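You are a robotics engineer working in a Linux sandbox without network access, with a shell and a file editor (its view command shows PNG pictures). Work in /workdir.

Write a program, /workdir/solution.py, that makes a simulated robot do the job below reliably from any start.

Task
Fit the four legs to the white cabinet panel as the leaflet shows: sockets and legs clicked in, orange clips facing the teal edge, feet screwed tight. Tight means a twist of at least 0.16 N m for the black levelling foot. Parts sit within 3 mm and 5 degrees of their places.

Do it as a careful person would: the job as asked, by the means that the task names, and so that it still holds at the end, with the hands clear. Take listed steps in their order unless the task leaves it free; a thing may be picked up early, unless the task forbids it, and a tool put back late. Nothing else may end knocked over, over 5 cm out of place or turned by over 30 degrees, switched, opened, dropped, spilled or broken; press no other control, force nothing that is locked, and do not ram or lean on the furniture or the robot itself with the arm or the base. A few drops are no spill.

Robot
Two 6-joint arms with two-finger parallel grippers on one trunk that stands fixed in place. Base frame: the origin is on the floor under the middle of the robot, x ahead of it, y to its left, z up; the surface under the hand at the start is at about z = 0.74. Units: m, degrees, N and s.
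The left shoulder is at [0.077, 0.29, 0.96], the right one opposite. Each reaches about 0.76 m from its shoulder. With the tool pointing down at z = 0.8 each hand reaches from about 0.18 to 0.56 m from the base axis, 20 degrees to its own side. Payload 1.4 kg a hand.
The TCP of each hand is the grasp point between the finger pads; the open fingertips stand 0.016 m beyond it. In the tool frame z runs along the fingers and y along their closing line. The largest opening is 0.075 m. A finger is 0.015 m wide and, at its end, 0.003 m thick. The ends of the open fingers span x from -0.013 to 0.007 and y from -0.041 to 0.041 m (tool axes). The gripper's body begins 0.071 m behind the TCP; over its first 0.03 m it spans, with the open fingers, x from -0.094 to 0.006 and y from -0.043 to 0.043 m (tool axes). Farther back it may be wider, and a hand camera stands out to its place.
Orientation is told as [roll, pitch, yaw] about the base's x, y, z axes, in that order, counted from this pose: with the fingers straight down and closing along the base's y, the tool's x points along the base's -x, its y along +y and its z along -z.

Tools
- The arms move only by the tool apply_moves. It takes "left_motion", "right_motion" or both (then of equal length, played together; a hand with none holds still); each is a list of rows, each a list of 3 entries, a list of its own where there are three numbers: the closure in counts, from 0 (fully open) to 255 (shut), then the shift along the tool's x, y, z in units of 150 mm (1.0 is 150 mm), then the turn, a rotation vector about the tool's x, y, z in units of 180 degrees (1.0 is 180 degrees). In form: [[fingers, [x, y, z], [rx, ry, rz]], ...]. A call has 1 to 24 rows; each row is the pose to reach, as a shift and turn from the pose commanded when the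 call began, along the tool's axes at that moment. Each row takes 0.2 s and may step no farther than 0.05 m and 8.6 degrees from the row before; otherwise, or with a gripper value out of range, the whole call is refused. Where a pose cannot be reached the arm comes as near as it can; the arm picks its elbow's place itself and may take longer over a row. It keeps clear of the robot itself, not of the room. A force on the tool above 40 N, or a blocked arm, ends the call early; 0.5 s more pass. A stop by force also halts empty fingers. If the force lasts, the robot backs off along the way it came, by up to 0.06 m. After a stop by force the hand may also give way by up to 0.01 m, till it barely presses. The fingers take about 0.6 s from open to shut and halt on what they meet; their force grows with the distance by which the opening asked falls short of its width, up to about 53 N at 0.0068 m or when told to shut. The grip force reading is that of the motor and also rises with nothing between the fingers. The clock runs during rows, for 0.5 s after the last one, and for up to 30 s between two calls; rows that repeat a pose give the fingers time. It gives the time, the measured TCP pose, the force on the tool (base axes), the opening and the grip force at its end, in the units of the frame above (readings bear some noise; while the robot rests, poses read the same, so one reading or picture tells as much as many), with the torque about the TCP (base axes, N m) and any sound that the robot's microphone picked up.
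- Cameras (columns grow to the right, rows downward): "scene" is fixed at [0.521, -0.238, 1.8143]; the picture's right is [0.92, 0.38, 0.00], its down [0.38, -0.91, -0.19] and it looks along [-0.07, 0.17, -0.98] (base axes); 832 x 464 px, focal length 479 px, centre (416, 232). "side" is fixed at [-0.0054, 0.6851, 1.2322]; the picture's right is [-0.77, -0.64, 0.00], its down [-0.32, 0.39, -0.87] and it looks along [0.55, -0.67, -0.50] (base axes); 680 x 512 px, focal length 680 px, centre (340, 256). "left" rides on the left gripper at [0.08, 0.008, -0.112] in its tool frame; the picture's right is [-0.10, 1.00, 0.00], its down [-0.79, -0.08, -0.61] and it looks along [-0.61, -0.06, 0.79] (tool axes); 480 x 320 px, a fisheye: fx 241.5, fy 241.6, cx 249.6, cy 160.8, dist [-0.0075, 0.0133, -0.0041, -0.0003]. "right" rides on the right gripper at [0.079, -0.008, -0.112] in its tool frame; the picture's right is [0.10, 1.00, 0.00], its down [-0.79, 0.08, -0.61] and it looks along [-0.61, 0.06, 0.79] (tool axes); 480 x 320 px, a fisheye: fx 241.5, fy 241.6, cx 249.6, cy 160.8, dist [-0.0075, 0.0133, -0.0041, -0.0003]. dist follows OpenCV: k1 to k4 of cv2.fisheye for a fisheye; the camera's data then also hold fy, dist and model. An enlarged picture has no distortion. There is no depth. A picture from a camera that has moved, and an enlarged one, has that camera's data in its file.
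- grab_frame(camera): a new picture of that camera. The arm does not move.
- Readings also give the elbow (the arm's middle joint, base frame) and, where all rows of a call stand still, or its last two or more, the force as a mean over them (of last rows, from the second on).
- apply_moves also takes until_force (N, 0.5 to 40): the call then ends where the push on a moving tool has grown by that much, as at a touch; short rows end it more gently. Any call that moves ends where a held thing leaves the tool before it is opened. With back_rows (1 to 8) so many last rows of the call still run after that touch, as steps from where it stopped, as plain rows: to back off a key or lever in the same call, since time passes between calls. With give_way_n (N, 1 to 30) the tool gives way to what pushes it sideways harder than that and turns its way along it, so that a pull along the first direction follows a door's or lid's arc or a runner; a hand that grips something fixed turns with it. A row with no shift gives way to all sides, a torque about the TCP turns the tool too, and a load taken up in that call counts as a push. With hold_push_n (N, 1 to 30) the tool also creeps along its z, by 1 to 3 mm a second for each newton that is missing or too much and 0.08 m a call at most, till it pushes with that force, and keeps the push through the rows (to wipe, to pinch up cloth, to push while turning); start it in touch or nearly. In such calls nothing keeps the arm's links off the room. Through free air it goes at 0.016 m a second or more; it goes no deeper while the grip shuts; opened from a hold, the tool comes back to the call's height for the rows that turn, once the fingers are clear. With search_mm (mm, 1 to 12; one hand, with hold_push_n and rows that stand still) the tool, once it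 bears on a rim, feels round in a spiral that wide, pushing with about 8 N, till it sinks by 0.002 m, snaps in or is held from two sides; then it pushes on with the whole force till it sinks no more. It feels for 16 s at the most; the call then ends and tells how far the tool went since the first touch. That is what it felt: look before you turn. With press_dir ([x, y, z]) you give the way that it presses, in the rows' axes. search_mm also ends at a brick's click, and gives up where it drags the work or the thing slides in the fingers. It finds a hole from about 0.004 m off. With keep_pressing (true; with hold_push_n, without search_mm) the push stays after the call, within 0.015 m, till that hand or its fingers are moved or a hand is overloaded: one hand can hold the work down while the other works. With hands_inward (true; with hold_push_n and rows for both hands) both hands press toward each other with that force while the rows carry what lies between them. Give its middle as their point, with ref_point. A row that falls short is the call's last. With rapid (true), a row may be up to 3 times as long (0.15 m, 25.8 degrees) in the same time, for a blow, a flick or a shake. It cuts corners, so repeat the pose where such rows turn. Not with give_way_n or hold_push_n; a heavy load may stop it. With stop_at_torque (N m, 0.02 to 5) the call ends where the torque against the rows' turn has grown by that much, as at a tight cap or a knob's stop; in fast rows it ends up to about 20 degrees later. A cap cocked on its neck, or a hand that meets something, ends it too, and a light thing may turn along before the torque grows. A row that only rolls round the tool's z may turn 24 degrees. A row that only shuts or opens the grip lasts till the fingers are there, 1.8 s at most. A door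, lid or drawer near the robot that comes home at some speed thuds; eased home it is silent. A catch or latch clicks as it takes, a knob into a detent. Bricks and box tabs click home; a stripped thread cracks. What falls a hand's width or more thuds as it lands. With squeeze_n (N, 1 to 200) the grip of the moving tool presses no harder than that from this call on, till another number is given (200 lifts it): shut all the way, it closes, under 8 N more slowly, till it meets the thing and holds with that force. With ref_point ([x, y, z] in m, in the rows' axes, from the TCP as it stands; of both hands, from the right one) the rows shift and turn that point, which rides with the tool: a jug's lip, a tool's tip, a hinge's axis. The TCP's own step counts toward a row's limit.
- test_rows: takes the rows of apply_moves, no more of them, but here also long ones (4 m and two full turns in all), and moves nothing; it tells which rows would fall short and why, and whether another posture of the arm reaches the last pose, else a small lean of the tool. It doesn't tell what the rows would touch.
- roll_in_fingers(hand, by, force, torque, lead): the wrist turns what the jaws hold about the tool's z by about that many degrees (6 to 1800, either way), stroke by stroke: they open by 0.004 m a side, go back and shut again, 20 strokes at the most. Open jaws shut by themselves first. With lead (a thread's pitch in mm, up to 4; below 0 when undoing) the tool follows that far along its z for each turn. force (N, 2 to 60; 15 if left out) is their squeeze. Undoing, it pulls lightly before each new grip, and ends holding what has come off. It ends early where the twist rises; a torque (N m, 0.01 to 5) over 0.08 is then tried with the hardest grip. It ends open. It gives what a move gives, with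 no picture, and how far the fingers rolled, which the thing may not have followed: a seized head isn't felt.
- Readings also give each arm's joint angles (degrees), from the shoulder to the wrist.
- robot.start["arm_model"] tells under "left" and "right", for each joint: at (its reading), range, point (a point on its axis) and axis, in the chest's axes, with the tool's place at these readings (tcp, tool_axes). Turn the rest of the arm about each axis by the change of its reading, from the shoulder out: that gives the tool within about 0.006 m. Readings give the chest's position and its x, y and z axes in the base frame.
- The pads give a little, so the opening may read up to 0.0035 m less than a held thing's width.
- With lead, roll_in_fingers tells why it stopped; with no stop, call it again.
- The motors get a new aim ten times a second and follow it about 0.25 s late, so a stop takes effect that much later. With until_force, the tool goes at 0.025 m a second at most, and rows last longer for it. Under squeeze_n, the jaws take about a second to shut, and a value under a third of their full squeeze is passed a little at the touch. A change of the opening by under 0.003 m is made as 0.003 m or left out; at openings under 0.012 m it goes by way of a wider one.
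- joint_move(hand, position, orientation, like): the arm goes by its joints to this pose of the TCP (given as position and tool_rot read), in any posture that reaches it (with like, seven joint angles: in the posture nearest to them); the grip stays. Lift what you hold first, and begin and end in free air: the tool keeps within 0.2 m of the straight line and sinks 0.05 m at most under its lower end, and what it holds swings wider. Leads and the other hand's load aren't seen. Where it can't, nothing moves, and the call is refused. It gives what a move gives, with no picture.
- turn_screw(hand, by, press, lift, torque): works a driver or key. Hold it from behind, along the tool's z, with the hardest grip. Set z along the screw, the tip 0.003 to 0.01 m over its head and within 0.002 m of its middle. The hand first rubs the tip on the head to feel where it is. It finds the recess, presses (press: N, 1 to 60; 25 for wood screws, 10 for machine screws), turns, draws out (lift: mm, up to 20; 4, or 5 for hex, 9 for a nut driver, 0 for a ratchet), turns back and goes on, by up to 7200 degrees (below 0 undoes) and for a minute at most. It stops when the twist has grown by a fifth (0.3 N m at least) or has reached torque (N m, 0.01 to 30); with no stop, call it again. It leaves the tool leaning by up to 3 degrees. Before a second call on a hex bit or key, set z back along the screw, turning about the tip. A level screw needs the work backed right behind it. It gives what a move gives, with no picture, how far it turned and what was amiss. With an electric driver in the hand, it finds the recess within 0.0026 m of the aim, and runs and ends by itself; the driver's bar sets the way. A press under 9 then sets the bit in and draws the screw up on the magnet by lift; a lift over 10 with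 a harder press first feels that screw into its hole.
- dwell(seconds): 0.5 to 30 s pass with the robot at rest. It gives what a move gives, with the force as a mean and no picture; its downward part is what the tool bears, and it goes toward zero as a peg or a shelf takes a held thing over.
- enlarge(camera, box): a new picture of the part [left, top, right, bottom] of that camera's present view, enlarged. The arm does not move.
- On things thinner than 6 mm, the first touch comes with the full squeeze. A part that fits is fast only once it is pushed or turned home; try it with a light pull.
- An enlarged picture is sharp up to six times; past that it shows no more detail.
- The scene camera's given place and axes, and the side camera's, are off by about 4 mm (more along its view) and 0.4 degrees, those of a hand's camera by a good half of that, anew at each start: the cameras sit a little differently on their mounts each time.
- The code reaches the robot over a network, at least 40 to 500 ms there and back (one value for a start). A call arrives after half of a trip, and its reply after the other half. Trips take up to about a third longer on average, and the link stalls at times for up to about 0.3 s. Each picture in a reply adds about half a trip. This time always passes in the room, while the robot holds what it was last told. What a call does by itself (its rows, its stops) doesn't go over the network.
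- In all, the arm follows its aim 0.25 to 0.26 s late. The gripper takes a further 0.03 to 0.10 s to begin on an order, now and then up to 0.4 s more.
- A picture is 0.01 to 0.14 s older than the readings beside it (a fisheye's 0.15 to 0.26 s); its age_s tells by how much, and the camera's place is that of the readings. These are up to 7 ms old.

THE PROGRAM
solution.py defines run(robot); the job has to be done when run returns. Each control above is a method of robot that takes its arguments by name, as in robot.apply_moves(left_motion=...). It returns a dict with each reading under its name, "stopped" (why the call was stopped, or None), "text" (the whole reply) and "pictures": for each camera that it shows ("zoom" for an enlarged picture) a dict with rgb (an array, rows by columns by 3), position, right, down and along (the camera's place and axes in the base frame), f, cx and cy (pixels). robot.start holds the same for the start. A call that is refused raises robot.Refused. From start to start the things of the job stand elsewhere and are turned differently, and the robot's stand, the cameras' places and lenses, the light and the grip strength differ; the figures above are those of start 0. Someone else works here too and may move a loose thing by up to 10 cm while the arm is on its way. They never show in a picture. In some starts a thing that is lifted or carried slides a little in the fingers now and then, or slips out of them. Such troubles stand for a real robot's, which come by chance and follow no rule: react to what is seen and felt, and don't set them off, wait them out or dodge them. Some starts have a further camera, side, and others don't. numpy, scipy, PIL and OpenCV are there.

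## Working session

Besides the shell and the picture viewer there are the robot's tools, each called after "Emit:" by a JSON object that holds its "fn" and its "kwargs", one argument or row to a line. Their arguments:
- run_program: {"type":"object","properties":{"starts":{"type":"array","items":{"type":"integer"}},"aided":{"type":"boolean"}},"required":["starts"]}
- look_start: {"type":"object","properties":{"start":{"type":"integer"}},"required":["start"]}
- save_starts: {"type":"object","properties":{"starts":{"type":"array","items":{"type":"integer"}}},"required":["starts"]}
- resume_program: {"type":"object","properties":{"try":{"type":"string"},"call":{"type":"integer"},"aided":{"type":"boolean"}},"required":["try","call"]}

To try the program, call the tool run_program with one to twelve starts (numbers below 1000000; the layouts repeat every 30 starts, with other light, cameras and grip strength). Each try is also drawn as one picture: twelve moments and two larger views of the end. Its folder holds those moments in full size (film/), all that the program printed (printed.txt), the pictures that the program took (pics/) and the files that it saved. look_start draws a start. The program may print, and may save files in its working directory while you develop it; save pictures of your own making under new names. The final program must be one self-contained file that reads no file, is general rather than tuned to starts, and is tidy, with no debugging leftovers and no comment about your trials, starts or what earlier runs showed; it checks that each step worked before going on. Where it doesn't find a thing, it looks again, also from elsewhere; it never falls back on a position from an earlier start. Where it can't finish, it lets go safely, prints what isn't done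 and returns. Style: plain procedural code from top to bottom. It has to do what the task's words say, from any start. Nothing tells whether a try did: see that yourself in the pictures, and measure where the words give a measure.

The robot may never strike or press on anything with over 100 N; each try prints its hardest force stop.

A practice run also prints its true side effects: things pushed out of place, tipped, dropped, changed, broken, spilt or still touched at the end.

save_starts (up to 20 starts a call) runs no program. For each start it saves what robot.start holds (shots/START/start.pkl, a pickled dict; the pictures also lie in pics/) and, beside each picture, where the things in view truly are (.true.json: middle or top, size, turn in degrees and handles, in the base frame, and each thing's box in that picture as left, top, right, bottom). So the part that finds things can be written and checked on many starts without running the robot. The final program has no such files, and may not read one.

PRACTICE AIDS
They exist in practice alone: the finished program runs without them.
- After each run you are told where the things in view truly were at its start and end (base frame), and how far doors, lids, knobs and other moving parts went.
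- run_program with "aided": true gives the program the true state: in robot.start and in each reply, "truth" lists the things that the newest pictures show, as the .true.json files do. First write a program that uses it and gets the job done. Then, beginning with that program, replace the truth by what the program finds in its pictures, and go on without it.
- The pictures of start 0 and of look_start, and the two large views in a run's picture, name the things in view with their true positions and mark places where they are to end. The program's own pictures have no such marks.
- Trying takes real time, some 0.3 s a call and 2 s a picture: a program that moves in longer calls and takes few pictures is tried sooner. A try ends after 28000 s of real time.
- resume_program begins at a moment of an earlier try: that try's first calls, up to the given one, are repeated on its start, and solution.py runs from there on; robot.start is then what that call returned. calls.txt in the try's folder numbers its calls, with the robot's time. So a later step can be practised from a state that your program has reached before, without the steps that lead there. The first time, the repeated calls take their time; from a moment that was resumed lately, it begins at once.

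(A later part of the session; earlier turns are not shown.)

```bash
cd /workdir && cat src/d_plan.py
```

```text
# ---------------------------------------------------------------- keeping clear

# Balls that stand for a part in the hand: x, y, z, radius.
PART_BALLS = {
    "socket": [(0, 0, 0.02, 0.028)],
    "leg": [(0, 0, z, 0.018) for z in (0.012, 0.037, 0.063, 0.088)],
    "clip": [(0, 0, 0.008, 0.023), (0.036, -0.015, 0.008, 0.012), (0.036, 0.015, 0.008, 0.012)],
    "foot": [(0, 0, 0.02, 0.028)],
}
# Balls along the arm: the link, then x, y, z, radius.
ARM_BALLS = np.array([(2, 0, 0, 0.1, 0.045), (2, 0, 0, 0.18, 0.042), (3, 0, 0, 0, 0.042), (4, 0, 0, 0, 0.04),
                      (4, -0.036, 0, 0, 0.032), (5, 0, 0, 0.04, 0.035)])


def hand_balls(gap):
    """Balls that fill the gripper and its camera: x, y, z in the tool frame, radius, and the room it should have."""
    balls = []
    for count, z in enumerate((0.0145, 0.006, -0.006, -0.02, -0.036, -0.05), 2):
        radius = np.interp(z, (-0.055, 0.016), (0.011, 0.0015))
        front = np.interp(z, (-0.052, 0.016), (-0.094, -0.007))
        balls += [(x, side * (gap / 2 + radius), z, radius, 0.0042 - 0.08 * z)
                  for x in np.linspace(front + 1.4 * radius, 0.006 - radius, count) for side in (-1, 1)]
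    balls += [(x, y, -0.077, 0.016, 0.009) for x in (-0.08, -0.056, -0.032, -0.008) for y in (-0.029, 0, 0.029)]
    balls += [(x, y, -0.1, 0.016, 0.011) for x in (-0.08, -0.044, -0.008) for y in (-0.029, 0.029)]
    balls += [(x, 0, -0.125, 0.013, 0.01) for x in (0.01, 0.033, 0.056)]
    housing = box_corners((-0.008, -0.016, -0.008, 0.008, 0.016, 0.008))
    camera = carry(shift(0.086, 0, -0.117) @ spin("y", -CAMERA_TILT), housing)
    return np.array(balls + [(*corner, 0.006, 0.009) for corner in camera])


def obstacles(part=None):
    """All things but this part, which may be one that is only thought to be elsewhere."""
    own = part and part.get("was", part)
    return [thing for thing in JOB["fixtures"] + JOB["loose"] + JOB["fitted"] + [JOB["panel"]] if thing is not own]


def distance_to(things, points):
    """How far each point is from the nearest of the things, up to 0.1 m."""
    flat = points.reshape(-1, 3)
    nearest = np.full(len(flat), 0.1)
    for thing in things:
        hull = carry(thing["pose"], hull_points(thing["kind"]))
        near = np.arange(len(flat))
        for axis in (2, 1, 0):
            values = flat[near, axis]
            near = near[(values > hull[:, axis].min() - 0.07) & (values < hull[:, axis].max() + 0.07)]
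        if len(near):
            local = carry(inverse(thing["pose"]), flat[near])
            nearest[near] = np.minimum(nearest[near], distance(thing["kind"], local))
    return nearest.reshape(points.shape[:-1])


def in_sight(eye, points):
    """Which of the points nothing hides from the eye."""
    hits = [first_hit(thing["kind"], carry(inverse(thing["pose"]), eye), unit(points - eye) @ thing["pose"][:3, :3])
            for thing in JOB["fixtures"] + JOB["fitted"]]
    return np.min(np.where(np.greater(hits, 0), hits, np.inf), 0) > length(points - eye) - 0.005


def ball_places(frames, balls):
    """Where these balls of the hand and those of the arm lie, for each set of frames."""
    arm = [carry(frames[:, int(ball[0])], ball[1:4])[:, None] for ball in ARM_BALLS]
    return np.concatenate([carry(frames[:, 6], balls[:, :3])] + arm, 1)


def clearances(hand, q, balls, things):
    """For each row of motor angles, the room round each of these balls and of the arm's, and what it should be.

    The robot guards its own body by the motors' angles, wherever the hand truly is, so both count there.
    """
    frames = true_links(hand, q)
    points = ball_places(frames, balls)
    room = np.minimum(distance_to(things, points), distance_to(BODY, ball_places(links(hand, q), balls)) - 0.003)
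    for link, size in ((1, UPPER_ARM), (2, FOREARM)):
        local = carry(inverse(frames[:, link]), points[:, :len(balls)])
        local[..., 2] -= np.clip(local[..., 2], 0, size)
        room[:, :len(balls)] = np.minimum(room[:, :len(balls)], length(local) - 0.042)
    return room - np.append(balls[:, 3], ARM_BALLS[:, 4]), np.append(balls[:, 4], [0.012] * len(ARM_BALLS))


def raised(tool, up, back):
    """A tool pose, raised and drawn back along the fingers."""
    return shift(z=up) @ tool @ shift(z=-back)


def rate(hand, tools, gap, things, ways=((0, 0),), costs=0.0):
    """Add to the costs of tool poses for tight places, tight joints and a straight elbow; inf rules a pose out.

    Each pose is tried raised and drawn back along the fingers by each pair of lengths in ways.
    """
    flat = tools.reshape(-1, 4, 4)
    worst = np.where(np.isfinite(costs) & (tools[..., 2, 2] < 0.2), 0, np.inf).ravel()
    for way in ways:
        alive = np.flatnonzero(np.isfinite(worst))
        q = motor_angles(hand, raised(flat[alive], *way))
        worst[alive[slack(q) < 0]] = np.inf
        alive, q = alive[slack(q) >= 0], q[slack(q) >= 0]
        room, wanted = clearances(hand, q, hand_balls(gap), things)
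        ease = (room / wanted).min(1)
        cost = 6 * np.maximum(1.3 - ease, 0) ** 2 + 2 * np.maximum(1 - slack(q) / (12 * DEG), 0) ** 2
        cost += 3 * np.maximum(1 - (q[:, 2] - JOINT_LOW[2]) / (30 * DEG), 0) ** 2
        fits = (room > (0.4 - 0.04 * JOB["setbacks"]) * wanted - 0.0008).all(1)
        worst[alive] = np.maximum(worst[alive], np.where(fits, cost, np.inf))
    return costs + worst.reshape(tools.shape[:-2])


def route(hand, start, goal, gap, held, margin=0.025):
    """Waypoints from start to goal (motor angles) that keep the margin from all things, or None."""
    balls, things = hand_balls(gap), obstacles()
    if held:
        extra = np.array(PART_BALLS[held["kind"]])
        balls = np.vstack([balls, np.c_[carry(held["grip"], extra[:, :3]), extra[:, 3], extra[:, 3]]])
    ends = np.array([start, goal])
    at_ends = clearances(hand, ends, balls, things)[0].min(1)

    def is_clear(q):
        moved = vector_of((inverse(links(hand, ends)[:, None, 6]) @ links(hand, q)[:, 6]).reshape(-1, 4, 4))
        away = (length(moved[:, :3]) + 0.1 * length(moved[:, 3:])).reshape(2, -1)
        need = np.minimum((at_ends[:, None] - 0.002 + 0.15 * away).min(0), margin)
        return clearances(hand, q, balls, things)[0].min(1) > need

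    known = {}

    def is_open(first, second):
        key = first.tobytes() + second.tobytes()
        if key not in known:
            known[key] = is_clear(np.linspace(first, second, int(np.abs(second - first).max() / 0.04) + 4)[1:-1]).all()
        return known[key]

    if is_open(start, goal):
        return [goal]
    vias = [start + share * (goal - start) - (0, back, fold, 0, 0, 0) for share in (0, 0.15, 0.5, 0.85, 1)
            for back in (0.12, 0.25, 0.45, 0.7) for fold in (-0.25, 0, 0.15)]
    vias = np.vstack([vias, ends.repeat(40, 0) + JOB["chance"].normal((0, -0.2, 0, 0, 0, 0), 0.2, (80, 6))])
    vias = vias[slack(vias) > 0]
    vias = vias[is_clear(vias)]
    weights = np.array([1, 1, 1, 0.5, 0.4, 0.25])
    lengths = length((vias - start) * weights)[:, None] + length((vias[:, None] - vias) * weights) + length(
        (vias - goal) * weights) - 0.15 * np.eye(len(vias))
    for first, second in zip(*np.unravel_index(np.argsort(lengths, axis=None), lengths.shape)):
        way = [start, vias[first], vias[second], goal]
        if all(is_open(way[k], way[k + 1]) for k in (0, 2, 1)):
            return way[1:]
        if len(known) > 400:
            break
    return None


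# ---------------------------------------------------------------- choosing grips

WIDTH = {"socket": 0.044, "leg": 0.032, "clip": 0.044, "foot": 0.0556}
OPENING = {"socket": 0.060, "leg": 0.041, "clip": 0.060, "foot": 0.072}
# Heights of a part's lower end over the panel: where it meets its hole or leg, and where it then comes to rest.
RIM = {"socket": 0.0, "leg": 0.028, "clip": 0.105, "foot": 0.105}
SEAT = {"socket": -0.012, "leg": 0.005, "clip": 0.028, "foot": 0.096}
HOVER, DRAG = 0.045, 0.055


def grips(kind, awkward=False):
    """Tool poses in a part's frame, by the turn about its axis and the style of grip, and what each costs.

    A style is a tilt from the axis, a height on it, and how far the tool stays short of it. A leg that the
    hand's camera sees end on hides its own lower end.
    """
    styles = []
    for tilt in np.arange(-90, 91, 3.75 if awkward and kind != "leg" else 7.5) * DEG:
        tip = 0.008 * np.cos(tilt) + 0.007 * abs(np.sin(tilt))
        height, short = {"socket": (0.02 + tip, 0.008), "clip": (0.004 + tip, 0.008), "foot": (0.029, 0.004),
                         "leg": (0.078, 0.007)}[kind]
        end_on = np.exp(-((tilt + CAMERA_TILT) / (14 * DEG)) ** 2)
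        styles.append((tilt, height, short, 4 * end_on if kind == "leg" else 0.6 * tilt**2))
        if awkward and kind != "leg" and abs(tilt) > 30 * DEG:
            styles.append((tilt, height, 0.013, 2 + 0.6 * tilt**2))
    if awkward and kind == "leg":
        styles += [(side * tilt * DEG, height, short, 300 * (short - 0.007) + 1)
                   for side in (-1, 1) for tilt in range(45, 150, 15)
                   for height in (0.015, 0.05, 0.085) for short in (0.007, 0.011, 0.0145, 0.0175, 0.02)]
    tilt, height, short, costs = np.array(styles).T
    azimuth = np.arange(0, 360, 7.5 if awkward else 10)[:, None] * DEG
    tools = shift(z=height) @ spin("z", azimuth) @ pointing(0, tilt) @ shift(z=-short)
    balls = hand_balls(WIDTH[kind] + 0.005)
    tried = tools if kind == "clip" else tools[:1]
    fits = (distance(kind, carry(tried, balls[:, :3])) - balls[:, 3]).min(-1) > 0.0015
    return tools, np.where(fits, costs, np.inf) + 0 * azimuth


def seat(kind, hole):
    return JOB["panel"]["pose"] @ shift(*HOLES[hole]) @ shift(z=SEAT[kind])


def strain(hand, tools, force):
    """The cost of pressing down with that force, by how far the soft joints have to be wound up.

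    The robot refuses an aim that lies in its own body, even if the hand never gets there.
    """
    wound = motor_angles(hand, tools, -force * UP)
    cost = (np.abs(wound - motor_angles(hand, tools)).max(-1) / (13 * DEG)) ** 4
    room = clearances(hand, wound.reshape(-1, 6), hand_balls(0.04)[-35:], [])[0].min(1).reshape(cost.shape)
    return np.where((slack(wound) > -2 * DEG) & (room > 0.008), np.minimum(cost, 4), 5)


def placing_costs(hand, kind, hole, tools, costs=0.0):
    """The costs of putting a part in at this hole, for tool poses given in its frame."""
    tools, top = seat(kind, hole) @ tools, RIM[kind] - SEAT[kind] + 0.03
    ways = [(up, 0) for up in np.linspace(0, top, int(top / 0.03) + 2)]
    costs = rate(hand, tools, OPENING[kind], obstacles(), ways, costs)
    return costs + (strain(hand, tools, 24) if kind == "socket" else 1 - tools[..., 2, 2] ** 2)


def way_out(kind):
    """The steps in lifting a part, each up and back along the fingers. A socket may stand in a rack."""
    return (0.018, 0) if kind == "socket" else (0.009, 0.012), (0.018, 0.03)


def picking_costs(hand, part, tools, costs=0.0, more_things=()):
    """The costs of taking a part up or putting it down, for tool poses given in its frame."""
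    tools, gap, things = part["pose"] @ tools, OPENING[part["kind"]], [*obstacles(part), *more_things]
    costs = np.where(tools[..., 2, 2] < -0.4, costs, np.inf)
    costs = rate(hand, tools, gap, things + [part], ((0, 0), (0, 0.02), (0, HOVER)), costs)
    return np.maximum(costs, rate(hand, tools, gap, things, way_out(part["kind"]), usable(costs)))


def usable(costs):
    return np.where(np.isinf(costs), np.inf, 0.0)


def turned_freely(kind, costs):
    """A round part may be put down with any turn about its axis; a clip should have leeway to either side."""
    if kind == "clip":
        return costs + np.isinf(np.roll(costs, 1, 0)) + np.isinf(np.roll(costs, -1, 0))
    return costs.min(0)


def free_spots(part):
    """The part in poses in which it could be put down for a new grip, at the roomiest spots near the arms."""
    kind = part["kind"]
    points = np.stack(np.meshgrid(np.arange(0.26, 0.62, 0.02), np.arange(-0.5, 0.5, 0.02), TABLE + 0.02), -1)
    points = points.reshape(-1, 3)[on_table(points.reshape(-1, 3), 0.07)]
    on_panel = np.abs(carry(inverse(JOB["panel"]["pose"]), points)[:, :2] / (0.06, 0.09)).max(1) < 1
    things = [thing for thing in obstacles(part) if thing["kind"] not in ("table", "panel")]
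    room = np.where(on_panel, distance_to(things, points + 0.02 * UP), distance_to(things + [JOB["panel"]], points))
    merits = np.where(room > (0.058 if kind == "leg" else 0.046), np.minimum(room, 0.07), -np.inf)
    merits -= 0.05 * length(points[:, :2] - (0.38, 0)) + JOB["chance"].uniform(0, 0.005, len(points))
    spots = []
    while np.isfinite(merits.max()) and len(spots) < 6:
        spots.append(points[merits.argmax()])
        merits[length(points - spots[-1]) < 0.08] = -np.inf
    tilts = (90,) if kind == "leg" else [tilt for tilt in RESTS[kind] if tilt < tilt_of(part["pose"]) + 20]
    return [{"kind": kind, "pose": resting(kind, spot, tilt, azimuth * DEG)} for spot in spots for tilt in tilts
            for azimuth in (range(0, 360, 45) if tilt or kind == "clip" else [0])]


def best_of(costs):
    """The least of the costs, with a little chance in it so that a second try goes another way, and its index."""
    costs = costs + JOB["chance"].uniform(0, 0.02 + 0.3 * JOB["setbacks"], costs.shape)
    return costs.min(), np.unravel_index(costs.argmin(), costs.shape)


def doubt_of(part):
    """The cost of a part that showed badly, or that has been missed at this place before."""
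    misses = sum(length(middle(part["kind"], part["pose"]) - point) < 0.02 for point in JOB["misses"])
    return 2.4 * misses + 2.7 * (part.get("merit", 99) < 30)


def pick_options(parts, awkward):
    """Each hand on each of the parts, with the costs of its grips."""
    options = [(hand, part, picking_costs(hand, part, *grips(part["kind"], awkward)) + doubt_of(part))
               for part in parts for hand in HANDS]
    return [option for option in options if np.isfinite(option[2]).any()]


def staging_plans(options, placing):
    """Plans to put one of the parts down where a better grip can be had; placing holds the costs from then on."""
    plans = []
    for hand in HANDS:
        mine = [option for option in options if option[0] == hand]
        if not mine:
            continue
        kind = mine[0][1]["kind"]
        (tools, costs), (plain_tools, plain_costs) = grips(kind, True), grips(kind)
        easiest = turned_freely(kind, np.min([option[2] for option in mine], 0))
        for spot in free_spots(mine[0][1]):
            level = np.abs((spot["pose"] @ tools)[..., 2, 1]) < (0.1 if tilt_of(spot["pose"]) > 60 else 0.5)
            worthwhile = level & (easiest < easiest.min() + 4)
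            putting = turned_freely(kind, picking_costs(hand, spot, tools, np.where(worthwhile, 0, np.inf)))
            if np.isfinite(putting).any():
                onward = min(picking_costs(other, spot, plain_tools, plain_costs + placing[other]).min()
                             for other in HANDS)
                onward = 4 + min(onward, 30 + tilt_of(spot["pose"]) / 10)
                plans += [{"cost": best_of(picking + putting + onward)[0], "hand": hand, "part": part, "tools": tools,
                           "costs": costs + putting, "spot": spot} for _, part, picking in mine]
    return plans


def hardship(part, more_things=()):
    """The cost of the easiest grip in which a part can be taken up."""
    return min(picking_costs(hand, part, *grips(part["kind"], True), more_things).min() for hand in HANDS)


def remoteness(part):
    """The cost of a part's place, by its distance from the shoulders and the grips that it leaves."""
    reach = min(length(middle(part["kind"], part["pose"]) - SHOULDER[hand]) for hand in HANDS)
    return 60 * max(reach - 0.6, 0) + min(hardship(part), 12)


def drag_ways(part):
    """The best directions in which to draw a part to a better place, with their costs. A leg goes along or across."""
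    kind, axis, present = part["kind"], part["pose"][:3, 2], remoteness(part)
    things = [thing for thing in obstacles(part) if thing["kind"] != "table"]
    ways = []
    for way in carry(spin("z", np.arctan2(axis[1], axis[0])), circle(1, 0, 4 if kind == "leg" else 12)):
        halfway, moved = (dict(part, pose=shift(*step * way) @ part["pose"], was=part) for step in (DRAG / 2, DRAG))
        end, cost = middle(kind, moved["pose"]), remoteness(moved)
        room = distance_to(things, np.array([outline(halfway), outline(moved)])).min()
        if on_table(end, 0.025) and cost < present:
            ways.append((cost + 250 * max(0.012 - room, 0) + 2 * ~in_sight(JOB["scene_eye"], end[None])[0], way))
    return sorted(ways, key=lambda way: way[0])[:4]


def drag_plans(part):
    """Plans to draw a part out of an awkward place with shut fingertips: on a foot, in a clip, behind the rest."""
    kind, chance, count = part["kind"], JOB["chance"], 15000
    centre, things, plans = middle(kind, part["pose"]), obstacles(part), []
    on_top = kind == "foot" and abs(part["pose"][2, 2]) > 0.9
    if kind == "leg" and not 60 < tilt_of(part["pose"]) < 120:
        return []
    for way_cost, way in drag_ways(part):
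        back = ((centre - outline(part)) @ way).max()
        behind = (0, 0) if on_top else (0, 0.012) if kind == "clip" else (back, back + 0.022)
        highest = centre[2] + (0.021 if on_top else 0.008 if kind == "leg" else 0.002)
        heights = (highest if on_top else support(centre)[0] + 0.003, highest)
        tips = centre - way * chance.uniform(*behind, (count, 1))
        tips[:, 2] = chance.uniform(*heights, count)
        tilts = chance.uniform(0, 68, count) * DEG
        tools = shift(*tips.T) @ pointing(chance.uniform(-90, 90, count) * DEG, tilts)
        tools = tools @ spin("z", chance.uniform(-120, 120, count) * DEG)
        corners = FINGERTIP[carry(tools, FINGERTIP)[..., 2].argmin(1)]
        tools = tools @ shift(*-corners.T)
        nearer = shift(*way * (0 if on_top or kind == "clip" else 0.005))
        for hand in HANDS:
            costs = rate(hand, tools, 0, things + [part], ((0, 0), (0.015, 0), (0.03, 0), (0.02, HOVER)),
                         tilts**2 + 150 * (tips[:, 2] - tips[:, 2].min()))
            for change, others in ((nearer, things + [part]), (shift(*DRAG * way), things)):
                costs = rate(hand, change @ tools, 0, others, ((0, 0), (0.03, 0)), costs)
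            if np.isfinite(costs).any():
                cost, index = best_of(costs)
                plans.append({"cost": 10 + (way_cost + cost) / 2, "hand": hand, "part": part, "tool": tools[index],
                              "way": way, "fingertip": corners[index] if on_top else None})
    return plans


def plans_for(parts, kind, hole):
    """Plans for getting one of these parts to the hole, or at least nearer to it."""
    plans, placing = [], {}

    def least():
        return min((plan["cost"] for plan in plans), default=np.inf)

    for awkward in (False, True):
        if least() < 7:
            break
        tools, costs = grips(kind, awkward)
        options = pick_options(parts, awkward)
        if awkward and kind == "leg":
            break
        placing[awkward] = {hand: turned_freely(kind, placing_costs(hand, kind, hole, tools, usable(costs)))
                            for hand in HANDS}
        for hand, part, picking in options:
            way = length(part["pose"][:2, 3] - seat(kind, hole)[:2, 3])
            plans.append({"cost": best_of(picking + placing[awkward][hand] + way)[0], "hand": hand, "part": part,
                          "tools": tools, "costs": costs + placing[awkward][hand]})
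    if least() > 7:
        plans += staging_plans(options, placing[False])
    if least() > 12:
        plans += [plan for part in parts for plan in drag_plans(part)]
    return [plan for plan in plans if np.isfinite(plan["cost"])]


def choose(kind, hole):
    """The best plan for this hole, or None. The part that would be the hardest to get at later on goes first."""
    parts = [part for part in JOB["loose"] if part["kind"] == kind]
    later = [{"kind": kind, "pose": seat(kind, other)} for other in range(len(HOLES))]
    ranks = [(hardship(part, later), part) for part in parts if doubt_of(part) < 5 and JOB["setbacks"] < 6]
    for group in [[part] for rank, part in sorted(ranks, key=lambda entry: -entry[0]) if rank > 5] + [parts]:
        plans = plans_for(group, kind, hole)
        if plans:
            return min(plans, key=lambda plan: plan["cost"])
    return None
```

```bash
cd /workdir && sed -n 1,420p src/e_job.py
```

```text
# ---------------------------------------------------------------- moving about

PARK = {"left": np.array([80, -10, 105, 80, 0, 0]) * DEG, "right": np.array([-80, -10, 105, 80, 0, 0]) * DEG}


def apart(first, second):
    """The distance and the angle between two poses."""
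    change = vector_of((inverse(first) @ second).reshape(-1, 4, 4)).reshape(np.shape(second)[:-2] + (6,))
    return length(change[..., :3]), length(change[..., 3:])


def follow_route(hand, goal, gap, margin):
    arm = ARM[hand]
    arm["haven"] = None
    if not arm["held"] and gap < gap_of(hand):
        set_fingers(hand, gap)
    for share in (1, 0.6, 0.3):
        way = route(hand, read_angles(hand), goal, gap_of(hand), arm["held"], margin * share)
        if way:
            move(hand, way, share * (0.7 if arm["held"] else 1), rest=2)
            return
    raise Setback(f"no clear way for the {hand} arm")


def park(hand):
    if np.abs(read_angles(hand) - PARK[hand]).max() > 0.1:
        follow_route(hand, PARK[hand], FULL_GAP, 0.04)
        joint_move(hand, PARK[hand])


def come_to_rest(hand):
    for _ in range(5):
        before = read_pose(hand)
        ask("dwell", seconds=0.5)
        if apart(before, read_pose(hand))[0] < 0.001:
            return


def travel(hand, tool, gap=0.0, margin=0.025):
    """Go round all that is in the way to this pose, with the other arm parked; an empty hand opens to the gap."""
    park(HANDS[hand == "left"])
    follow_route(hand, motor_angles(hand, tool), gap, margin)
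    ARM[hand]["haven"] = tool
    come_to_rest(hand)
    if ARM[hand]["held"]:
        check_grip(hand)
    else:
        set_fingers(hand, gap)


def straight(start, goal):
    """Poses along a straight line, without its start."""
    change = vector_of(inverse(start) @ goal)
    count = int(max(length(change[:3]) / 0.012, length(change[3:]) / (4 * DEG))) + 1
    return np.array([start @ pose_of(change * share) for share in np.arange(1, count + 1) / count])


def eased(start, waypoints):
    """The same way in joint space, in small steps that begin and end gently, so that the soft arm does not swing."""
    points = np.vstack([start, waypoints])
    along = np.append(0, np.cumsum(np.abs(np.diff(points, axis=0)).max(1) + 1e-9))
    count = max(int(along[-1] / (1.8 * DEG)) + 1, len(waypoints), 4)
    stops = along[-1] * (1 - np.cos(np.linspace(0, np.pi, count + 1)[1:])) / 2
    return np.stack([np.interp(stops, along, angles) for angles in points.T], 1)


def nudge(hand, tool):
    """Go straight to a pose near by, aiming past it by the joints' friction. Returns how far off the tool ends."""
    q, wanted = read_angles(hand), motor_angles(hand, straight(tool_pose(hand), tool))
    if slack(wanted).min() < -2 * DEG:
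        raise Setback(f"the {hand} arm does not reach there")
    lag = np.clip(ARM[hand]["aim"] - q, -1.2 * DEG, 1.2 * DEG)
    lead = np.clip(lag + 3 * (wanted - q), np.minimum(lag, -FRICTION), np.maximum(lag, FRICTION))
    move(hand, eased(ARM[hand]["aim"], wanted + lead), rest=1)
    return tool_pose(hand)[:3, 3] - tool[:3, 3]


def steer(hand, tool, tolerance=0.01):
    """Go straight to a pose near by, and correct till the tool is that near, or in the end almost."""
    for allowance in (0, 0, 0, 0.001, 0.002, 0.003, 0.005, 0.006):
        if length(nudge(hand, tool)) < tolerance + allowance:
            return
    raise Setback(f"the {hand} hand is held up")


def pushing(hand, tool, forces, point=(0, 0, 0)):
    """Motor angles that keep the tool in this pose while the downward push of that point runs through these values."""
    steps = np.concatenate([np.linspace(low, high, int(abs(high - low) / 3) + 2)[1:]
                            for low, high in zip(forces, forces[1:])])
    return np.array([motor_angles(hand, tool, -force * UP, point) for force in steps])


def relax(hand):
    """Take the push off the tool where it is."""
    drive(hand, [read_angles(hand)], pace=0.7, rest=1)


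def check_grip(hand):
    kind = ARM[hand]["held"]["kind"]
    if gap_of(hand) < 0.01:
        ARM[hand]["held"] = None
        raise Setback(f"the {kind} is not in the fingers")
    if not -0.005 < gap_of(hand) - WIDTH[kind] < 0.002:
        raise Setback(f"the {kind} sits badly in the fingers")


def let_go(hand):
    kind, ARM[hand]["held"] = ARM[hand]["held"]["kind"], None
    set_fingers(hand, min(max(OPENING[kind], gap_of(hand) + 0.008), FULL_GAP))


# ---------------------------------------------------------------- looking

MARKS = np.concatenate([top_corners("panel"), HOLES])


def screens():
    """The things behind which loose parts cannot be made out."""
    return JOB["fitted"] + [thing for thing in JOB["fixtures"] if thing["kind"] in ("leaflet", "beam")]


def survey():
    """Look at the whole table from above, with both arms parked."""
    for hand in HANDS:
        park(hand)
    whole = scene_view()
    find_panel(whole)
    JOB["fixtures"] = find_fixtures(whole)
    view = sharp_scene(whole)
    hide(view, JOB["fitted"])
    panel = fit(view, "panel", JOB["panel"]["pose"], (0.005, 0.005, 0.01, 0.003, 0.003, 0.05),
                (0.003, 0.002, 0.001, 0.001))["pose"]
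    if not JOB["scene_lift"]:
        JOB["scene_lift"] = PANEL_TOP - panel[2, 3]
        view["pose"] = shift(z=JOB["scene_lift"]) @ view["pose"]
    move_panel(panel)
    JOB["fixtures"] += find_trunk(view)
    JOB["scene_eye"] = view["pose"][:3, 3]
    hidden = [part for part in JOB["loose"] if part.get("hidden")]
    JOB["loose"] = hidden + parts_in(view, screens() + hidden)


def viewpoints(hand, points, count):
    """Tool poses, as unlike each other as can be, from which the hand's camera takes in these points."""
    chance, trials = JOB["chance"], 12000
    centre = np.maximum(points.mean(0), (0.27, -1, 0))
    places = centre + chance.uniform((-0.2, -0.35, 0.17), (0.08, 0.35, 0.27), (trials, 3))
    tools = shift(*places.T) @ pointing(chance.uniform(-np.pi, np.pi, trials), chance.uniform(-35, 55, trials) * DEG)
    pixels = fisheye_pixels(hand, tools, points)
    tools = tools[((pixels > (85, 20)) & (pixels < (415, 230))).all((1, 2)) & (places[:, 0] > 0.27)]
    tools = tools[slack(motor_angles(hand, tools)) > 8 * DEG]
    q = motor_angles(hand, tools)
    room = clearances(hand, q, hand_balls(0), obstacles())[0]
    free = clearances(hand, q, hand_balls(0), [])[0]
    roomy = (room >= np.minimum(free, 0.05)).all(1) & (free.min(1) > 0.02)
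    tools, q = tools[roomy], q[roomy]
    if not len(q):
        return []
    chosen = [np.argmin(length(q - np.median(q, 0)))]
    while len(chosen) < count:
        chosen.append(np.argmax(length(q[:, None] - q[chosen]).min(1)))
    return tools[chosen]


def solve_errors(hand, sights):
    """Find the arm's errors that best explain how the panel was seen. Returns each sight's miss, in rad."""
    q, on_camera, seen = map(np.array, zip(*sights))

    def misses(shares):
        errors = shares * ERROR_SPREAD
        cameras = true_links(hand, q, errors)[:, 6] @ ARM[hand]["camera"] @ pose_of(errors[18:]) @ on_camera
        return np.append((unit(carry(inverse(cameras) @ JOB["panel"]["pose"], MARKS)) - seen) / 0.002, shares)

    result = least_squares(misses, ARM[hand]["errors"] / ERROR_SPREAD, loss="soft_l1", f_scale=2)
    ARM[hand]["errors"] = result.x * ERROR_SPREAD
    return 0.002 * np.sqrt((result.fun[:-len(ERROR_SPREAD)].reshape(len(q), -1) ** 2).mean(1))


def calibrate(hand):
    """Look at the panel from many sides, to learn how the arm differs from its readings."""
    sights, misses = [], []
    ARM[hand]["errors"] = np.zeros(len(ERROR_SPREAD))
    corners = carry(JOB["panel"]["pose"], top_corners("panel"))
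    for tool in viewpoints(hand, corners, 10):
        travel(hand, tool, margin=0.05)
        view, pose = hand_view(hand, corners, 25), JOB["panel"]["pose"]
        hide(view, [])
        if len(sights) < 3:
            pose = rough_match(view, "panel", pose, 0.07)[0]
        panel = fit(view, "panel", pose, (0.02, 0.02, 0.02, 0.08, 0.08, 0.08),
                    (0.03, 0.03, 0.02, 0.015, 0.01, 0.006, 0.004, 0.002, 0.001, 0.001))
        if panel["share"] > 0.7:
            rays = unit(carry(inverse(view["pose"]) @ panel["pose"], MARKS))
            sights.append((read_angles(hand), view["on_camera"], rays))
            misses = solve_errors(hand, sights)
    if np.sum(np.less(misses, 0.005)) < 8:
        raise Setback(f"the {hand} hand's pictures of the panel do not agree")
    ARM[hand]["known"] = True


def look_at(hand, part):
    """Find a loose part anew with the hand's camera. On the panel, its glossy sides mirror the white and show less."""
    kind, centre = part["kind"], middle(part["kind"], part["pose"])
    view = hand_view(hand, outline(part), 30)
    hide(view, [other for other in JOB["loose"] + JOB["fitted"] if other is not part])
    seen = match(view, kind, centre, 0.014, [part["pose"]])
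    faint = support(centre)[1] == "panel" and seen["share"] > 0.4 and seen["outline"] > 100
    if not is_seen(seen) and not faint and (seen["share"] < 0.7 or seen["outline"] < 25):
        JOB["misses"].append(centre)
        part["hidden"] = False
        raise Setback(f"the {kind} is not where it was")
    part["pose"] = seen["pose"]


def held_part(hand):
    held = ARM[hand]["held"]
    return {"kind": held["kind"], "pose": tool_pose(hand) @ held["grip"]}


def look_in_hand(hand):
    """See how the part sits in the fingers, where it can slide and swing but not move sideways."""
    part, tool = held_part(hand), tool_pose(hand)
    kind, grip = part["kind"], ARM[hand]["held"]["grip"]
    view = hand_view(hand, outline(part), 25)
    view["plain"] = False
    hide(view, [])
    spread = np.array([0.004, 0.001, 0.004, 0.02, 0.04, 0.1 if kind == "clip" else 0.02])
    guesses = [tool @ shift(x, 0, z) @ spin("y", swing * DEG) @ grip for swing in range(-24, 25, 6)
               for x, z in ((0, 0), (-0.007, 0), (0.007, 0), (0, -0.007), (0, 0.007))]

    def likelihood(trial):
        slid = length(middle(kind, trial["pose"]) - middle(kind, part["pose"]))
        evidence = trial["merit"] / 40 if kind == "leg" else trial["share"]
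        return evidence - apart(part["pose"], trial["pose"])[1] / (60 * DEG) - slid / 0.2

    seen = max((fit(view, kind, guess, spread, (0.004, 0.003, 0.002, 0.002, 0.001, 0.001), tool[:3, :3])
                for guess in guesses), key=likelihood)
    if seen["share"] > 0.55 and seen["outline"] > 25:
        pose, spread = seen["pose"], spread * (1, 1, 1, 1, 2.5, 1)
        if kind == "foot" and apart(part["pose"], pose)[1] < 7 * DEG:
            # The wide rim hides the rest of a foot, so that a slight swing cannot be told from none.
            pose, spread[3:] = turned_like(kind, pose, part["pose"]), 0.003
        seen = fit(view, kind, pose, spread, (0.002, 0.001, 0.001), tool[:3, :3])
        ARM[hand]["held"]["grip"] = inverse(tool) @ seen["pose"]


def stack_at(hole):
    return [part for part in JOB["fitted"] if part["hole"] == hole]


def look_at_panel(hand, hole):
    """A picture of a hole and what stands in it, and how far the panel is off as this arm sees it from here.

    Where the hand hides the edges round the hole, a wider picture is taken.
    """
    panel = JOB["panel"]["pose"]
    for radius in (0.09, 0.22):
        marks = np.vstack([circle(radius, 0, 8), 0.13 * UP * bool(stack_at(hole))])
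        view = hand_view(hand, carry(panel, HOLES[hole] + marks))
        view["plain"] = False
        if ARM[hand]["held"]:
            view["hidden"].append(project(view, outline(held_part(hand))))
        hide(view, JOB["loose"] + JOB["fitted"])
        seen = fit(view, "panel", panel, (0.005, 0.005, 0.002, 0.015, 0.015, 0.03),
                   (0.01, 0.007, 0.005, 0.003, 0.002, 0.001))
        if seen["outline"] > 20:
            break
    if (1 - seen["share"]) * seen["outline"] > 4 + 0.2 * seen["outline"]:
        raise Setback("the panel is not where it was")
    return view, seen["pose"] @ inverse(panel)


def see_fitted(view, part, poses, spread):
    """The best fit of a fitted part from these guesses. One that is missing before it is fast is struck off."""
    hide(view, [other for other in JOB["loose"] + JOB["fitted"]
                if other.get("hole") != part["hole"] or other["kind"] != part["kind"] and top_of(other) > top_of(part)])
    seen = max((fit(view, part["kind"], pose, spread, (0.006, 0.004, 0.003, 0.002, 0.001, 0.001)) for pose in poses),
               key=lambda trial: trial["merit"])
    aside = carry(inverse(poses[0]), middle(part["kind"], seen["pose"]))[:2]
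    if seen["outline"] > (45 if part["fast"] else 20) and seen["share"] < 0.55 or length(aside) > 0.007:
        part["doubts"] += 1
        if part["doubts"] > 1 and not part["fast"]:
            JOB["fitted"] = [other for other in JOB["fitted"] if other is not part]
        raise Setback(f"the {part['kind']} does not stand in its place")
    return seen


def top_of(part):
    return SEAT[part["kind"]] + HEIGHT[part["kind"]]


def look_at_hole(hand, hole):
    """How far the panel is off as this arm sees it from here, and how far the hole or the top of what stands in it."""
    view, change = look_at_panel(hand, hole)
    point = carry(JOB["panel"]["pose"], HOLES[hole])
    found = carry(change, point)
    if stack_at(hole):
        part = max(stack_at(hole), key=top_of)
        spread = (0.001, 0.001, 0.001, 0.02, 0.02, 0.01) if part["fast"] else (0.002, 0.002, 0.006, 0.05, 0.05, 0.01)
        seen = see_fitted(view, part, [change @ part["pose"]], spread)["pose"]
        point, found = (carry(pose, HEIGHT[part["kind"]] * UP) for pose in (part["pose"], seen))
    return change, shift(*found) @ spin("z", heading(change)) @ shift(*-point)


def look_at_clip(hand, clip):
    """See which way a fitted clip faces. Returns whether it showed well enough."""
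    view, change = look_at_panel(hand, clip["hole"])
    guesses = change @ clip["pose"] @ spin("z", np.arange(0, 360, 12) * DEG)
    seen = see_fitted(view, clip, guesses, (0.001, 0.001, 0.003, 0.02, 0.02, 0.2))
    if seen["outline"] < 60 or seen["share"] < 0.7:
        return False
    clip["pose"] = clip["pose"] @ spin("z", heading(inverse(guesses[0]) @ seen["pose"]))
    return True


def look_over(points, hands=HANDS):
    """Take a hand to where its camera best sees these points. Returns which hand, or None."""
    options = []
    for hand in hands:
        for tool in viewpoints(hand, points, 16):
            eye = carry(tool, ARM[hand]["camera"][:3, 3])
            options.append((in_sight(eye, points).mean() - length(eye - points.mean(0)), hand, tool))
    if not options:
        return None
    _, hand, tool = max(options, key=lambda option: option[0])
    travel(hand, tool, margin=0.04)
    return hand


def search(kind):
    """Look over the table with the hands' cameras, first where the scene camera is blind, till such a part is found."""
    patch = np.stack(np.meshgrid(*[np.linspace(-0.08, 0.08, 5)] * 2, 0.0), -1).reshape(-1, 3)
    points = np.stack(np.meshgrid(np.arange(0.15, 0.81, 0.02), np.arange(-0.6, 0.6, 0.02), TABLE + 0.02), -1)
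    points = points.reshape(-1, 3)[on_table(points.reshape(-1, 3), 0.01)]
    points = points[[not any(covers(thing, point) for thing in obstacles()) for point in points]]
    blind = ~in_sight(JOB["scene_eye"], points - (0.02, 0, 0)) | ~in_sight(JOB["scene_eye"], points + (0.02, 0, 0))
    needs = 1.0 + 5 * blind + JOB["chance"].uniform(0, JOB["setbacks"], len(points))
    near = np.abs(points[:, None] - points).max(-1) < 0.085
    while needs.sum() > 30:
        index = np.argmax(near @ needs)
        needs[near[index]] = 0
        hand = look_over(points[near[index]])
        if hand:
            view = hand_view(hand, points[index] + 1.5 * patch)
            found = [dict(part, hidden=True) for part in parts_in(view, screens() + JOB["loose"])
                     if part["kind"] == kind and part["share"] > 0.78]
            JOB["loose"] += found
            if found:
                return


# ---------------------------------------------------------------- handling loose parts

def approach(hand, part, tool, gap):
    """Go to this pose near a loose part and find the part anew; if it is hidden from there, look on the way."""
    points = outline(part)
    hidden = in_sight(carry(tool, ARM[hand]["camera"][:3, 3]), points + 0.012 * UP).mean() < 0.6
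    if hidden and look_over(points, [hand]):
        look_at(hand, part)
    travel(hand, tool, gap)
    if not hidden:
        look_at(hand, part)


def squared_up(grip):
    """A part's pose in the tool frame once the closing fingers have laid its axis midway between them."""
    x, y, z = grip[:3, 2]
    grip = (spin("x", np.arcsin(y) * np.sign(z)) if abs(z) > 0.7 else spin("z", -np.arcsin(y) * np.sign(x))) @ grip
    return shift(y=-grip[1, 3]) @ grip


def pick(hand, part, tools, costs):
    """Take the part with the best of these grips, as seen from close by. Returns whether one of them fits."""
    kind, looked = part["kind"], False
    for _ in range(4):
        turns = apart(tool_pose(hand), part["pose"] @ tools)[1]
        cost, index = best_of(picking_costs(hand, part, tools, costs) + 8 * looked * np.minimum(turns, 0.5))
        if np.isinf(cost):
            return False
        tool = part["pose"] @ tools[index]
        if looked and turns[index] < 15 * DEG:
            break
        approach(hand, part, tool @ shift(z=-HOVER), OPENING[kind])
        looked = True
    else:
        raise Setback(f"the {kind} does not lie still")
    JOB["misses"].append(middle(kind, part["pose"]))
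    if apart(tool_pose(hand), tool @ shift(z=-HOVER))[1] > 3 * DEG:
        steer(hand, tool @ shift(z=-HOVER), 0.005)
    if kind == "clip":
        tool = shift(z=-0.002) @ tool
    steer(hand, tool @ shift(z=-0.02), 0.002)
    steer(hand, tool, 0.0015)
    grip = inverse(tool_pose(hand)) @ part["pose"]
    set_fingers(hand, 0)
    if not -0.005 < gap_of(hand) - WIDTH[kind] < 0.002:
        set_fingers(hand, FULL_GAP if gap_of(hand) > WIDTH[kind] else OPENING[kind])
        steer(hand, tool @ shift(z=-HOVER), 0.01)
        raise Setback(f"the fingers missed the {kind}")
    JOB["misses"].pop()
    ARM[hand]["held"] = {"kind": kind, "grip": squared_up(grip), "from": part["pose"]}
    JOB["loose"] = [other for other in JOB["loose"] if other is not part]
    for way in way_out(kind):
        steer(hand, raised(tool, *way), 0.008)
    check_grip(hand)
    return True


def put_down(hand, wished=()):
    """Put the held part down as wished, or else where it suits the grip, if need be from just above that place."""
    held = ARM[hand]["held"]
    kind = held["kind"]
    spots = [*wished, *(spot["pose"] for spot in free_spots({"kind": kind, "pose": held["from"]}))]
    if not any(covers(thing, held["from"][:3, 3]) for thing in JOB["fitted"]):
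        spots.append(held["from"])
    turns = spin("z", np.arange(0, 1 if kind == "clip" else 360, 5) * DEG)
    for above, pose in ((above, pose) for above in (0, 0.005, 0.012, 0.025) for pose in spots):
        release = shift(z=above) @ pose
```

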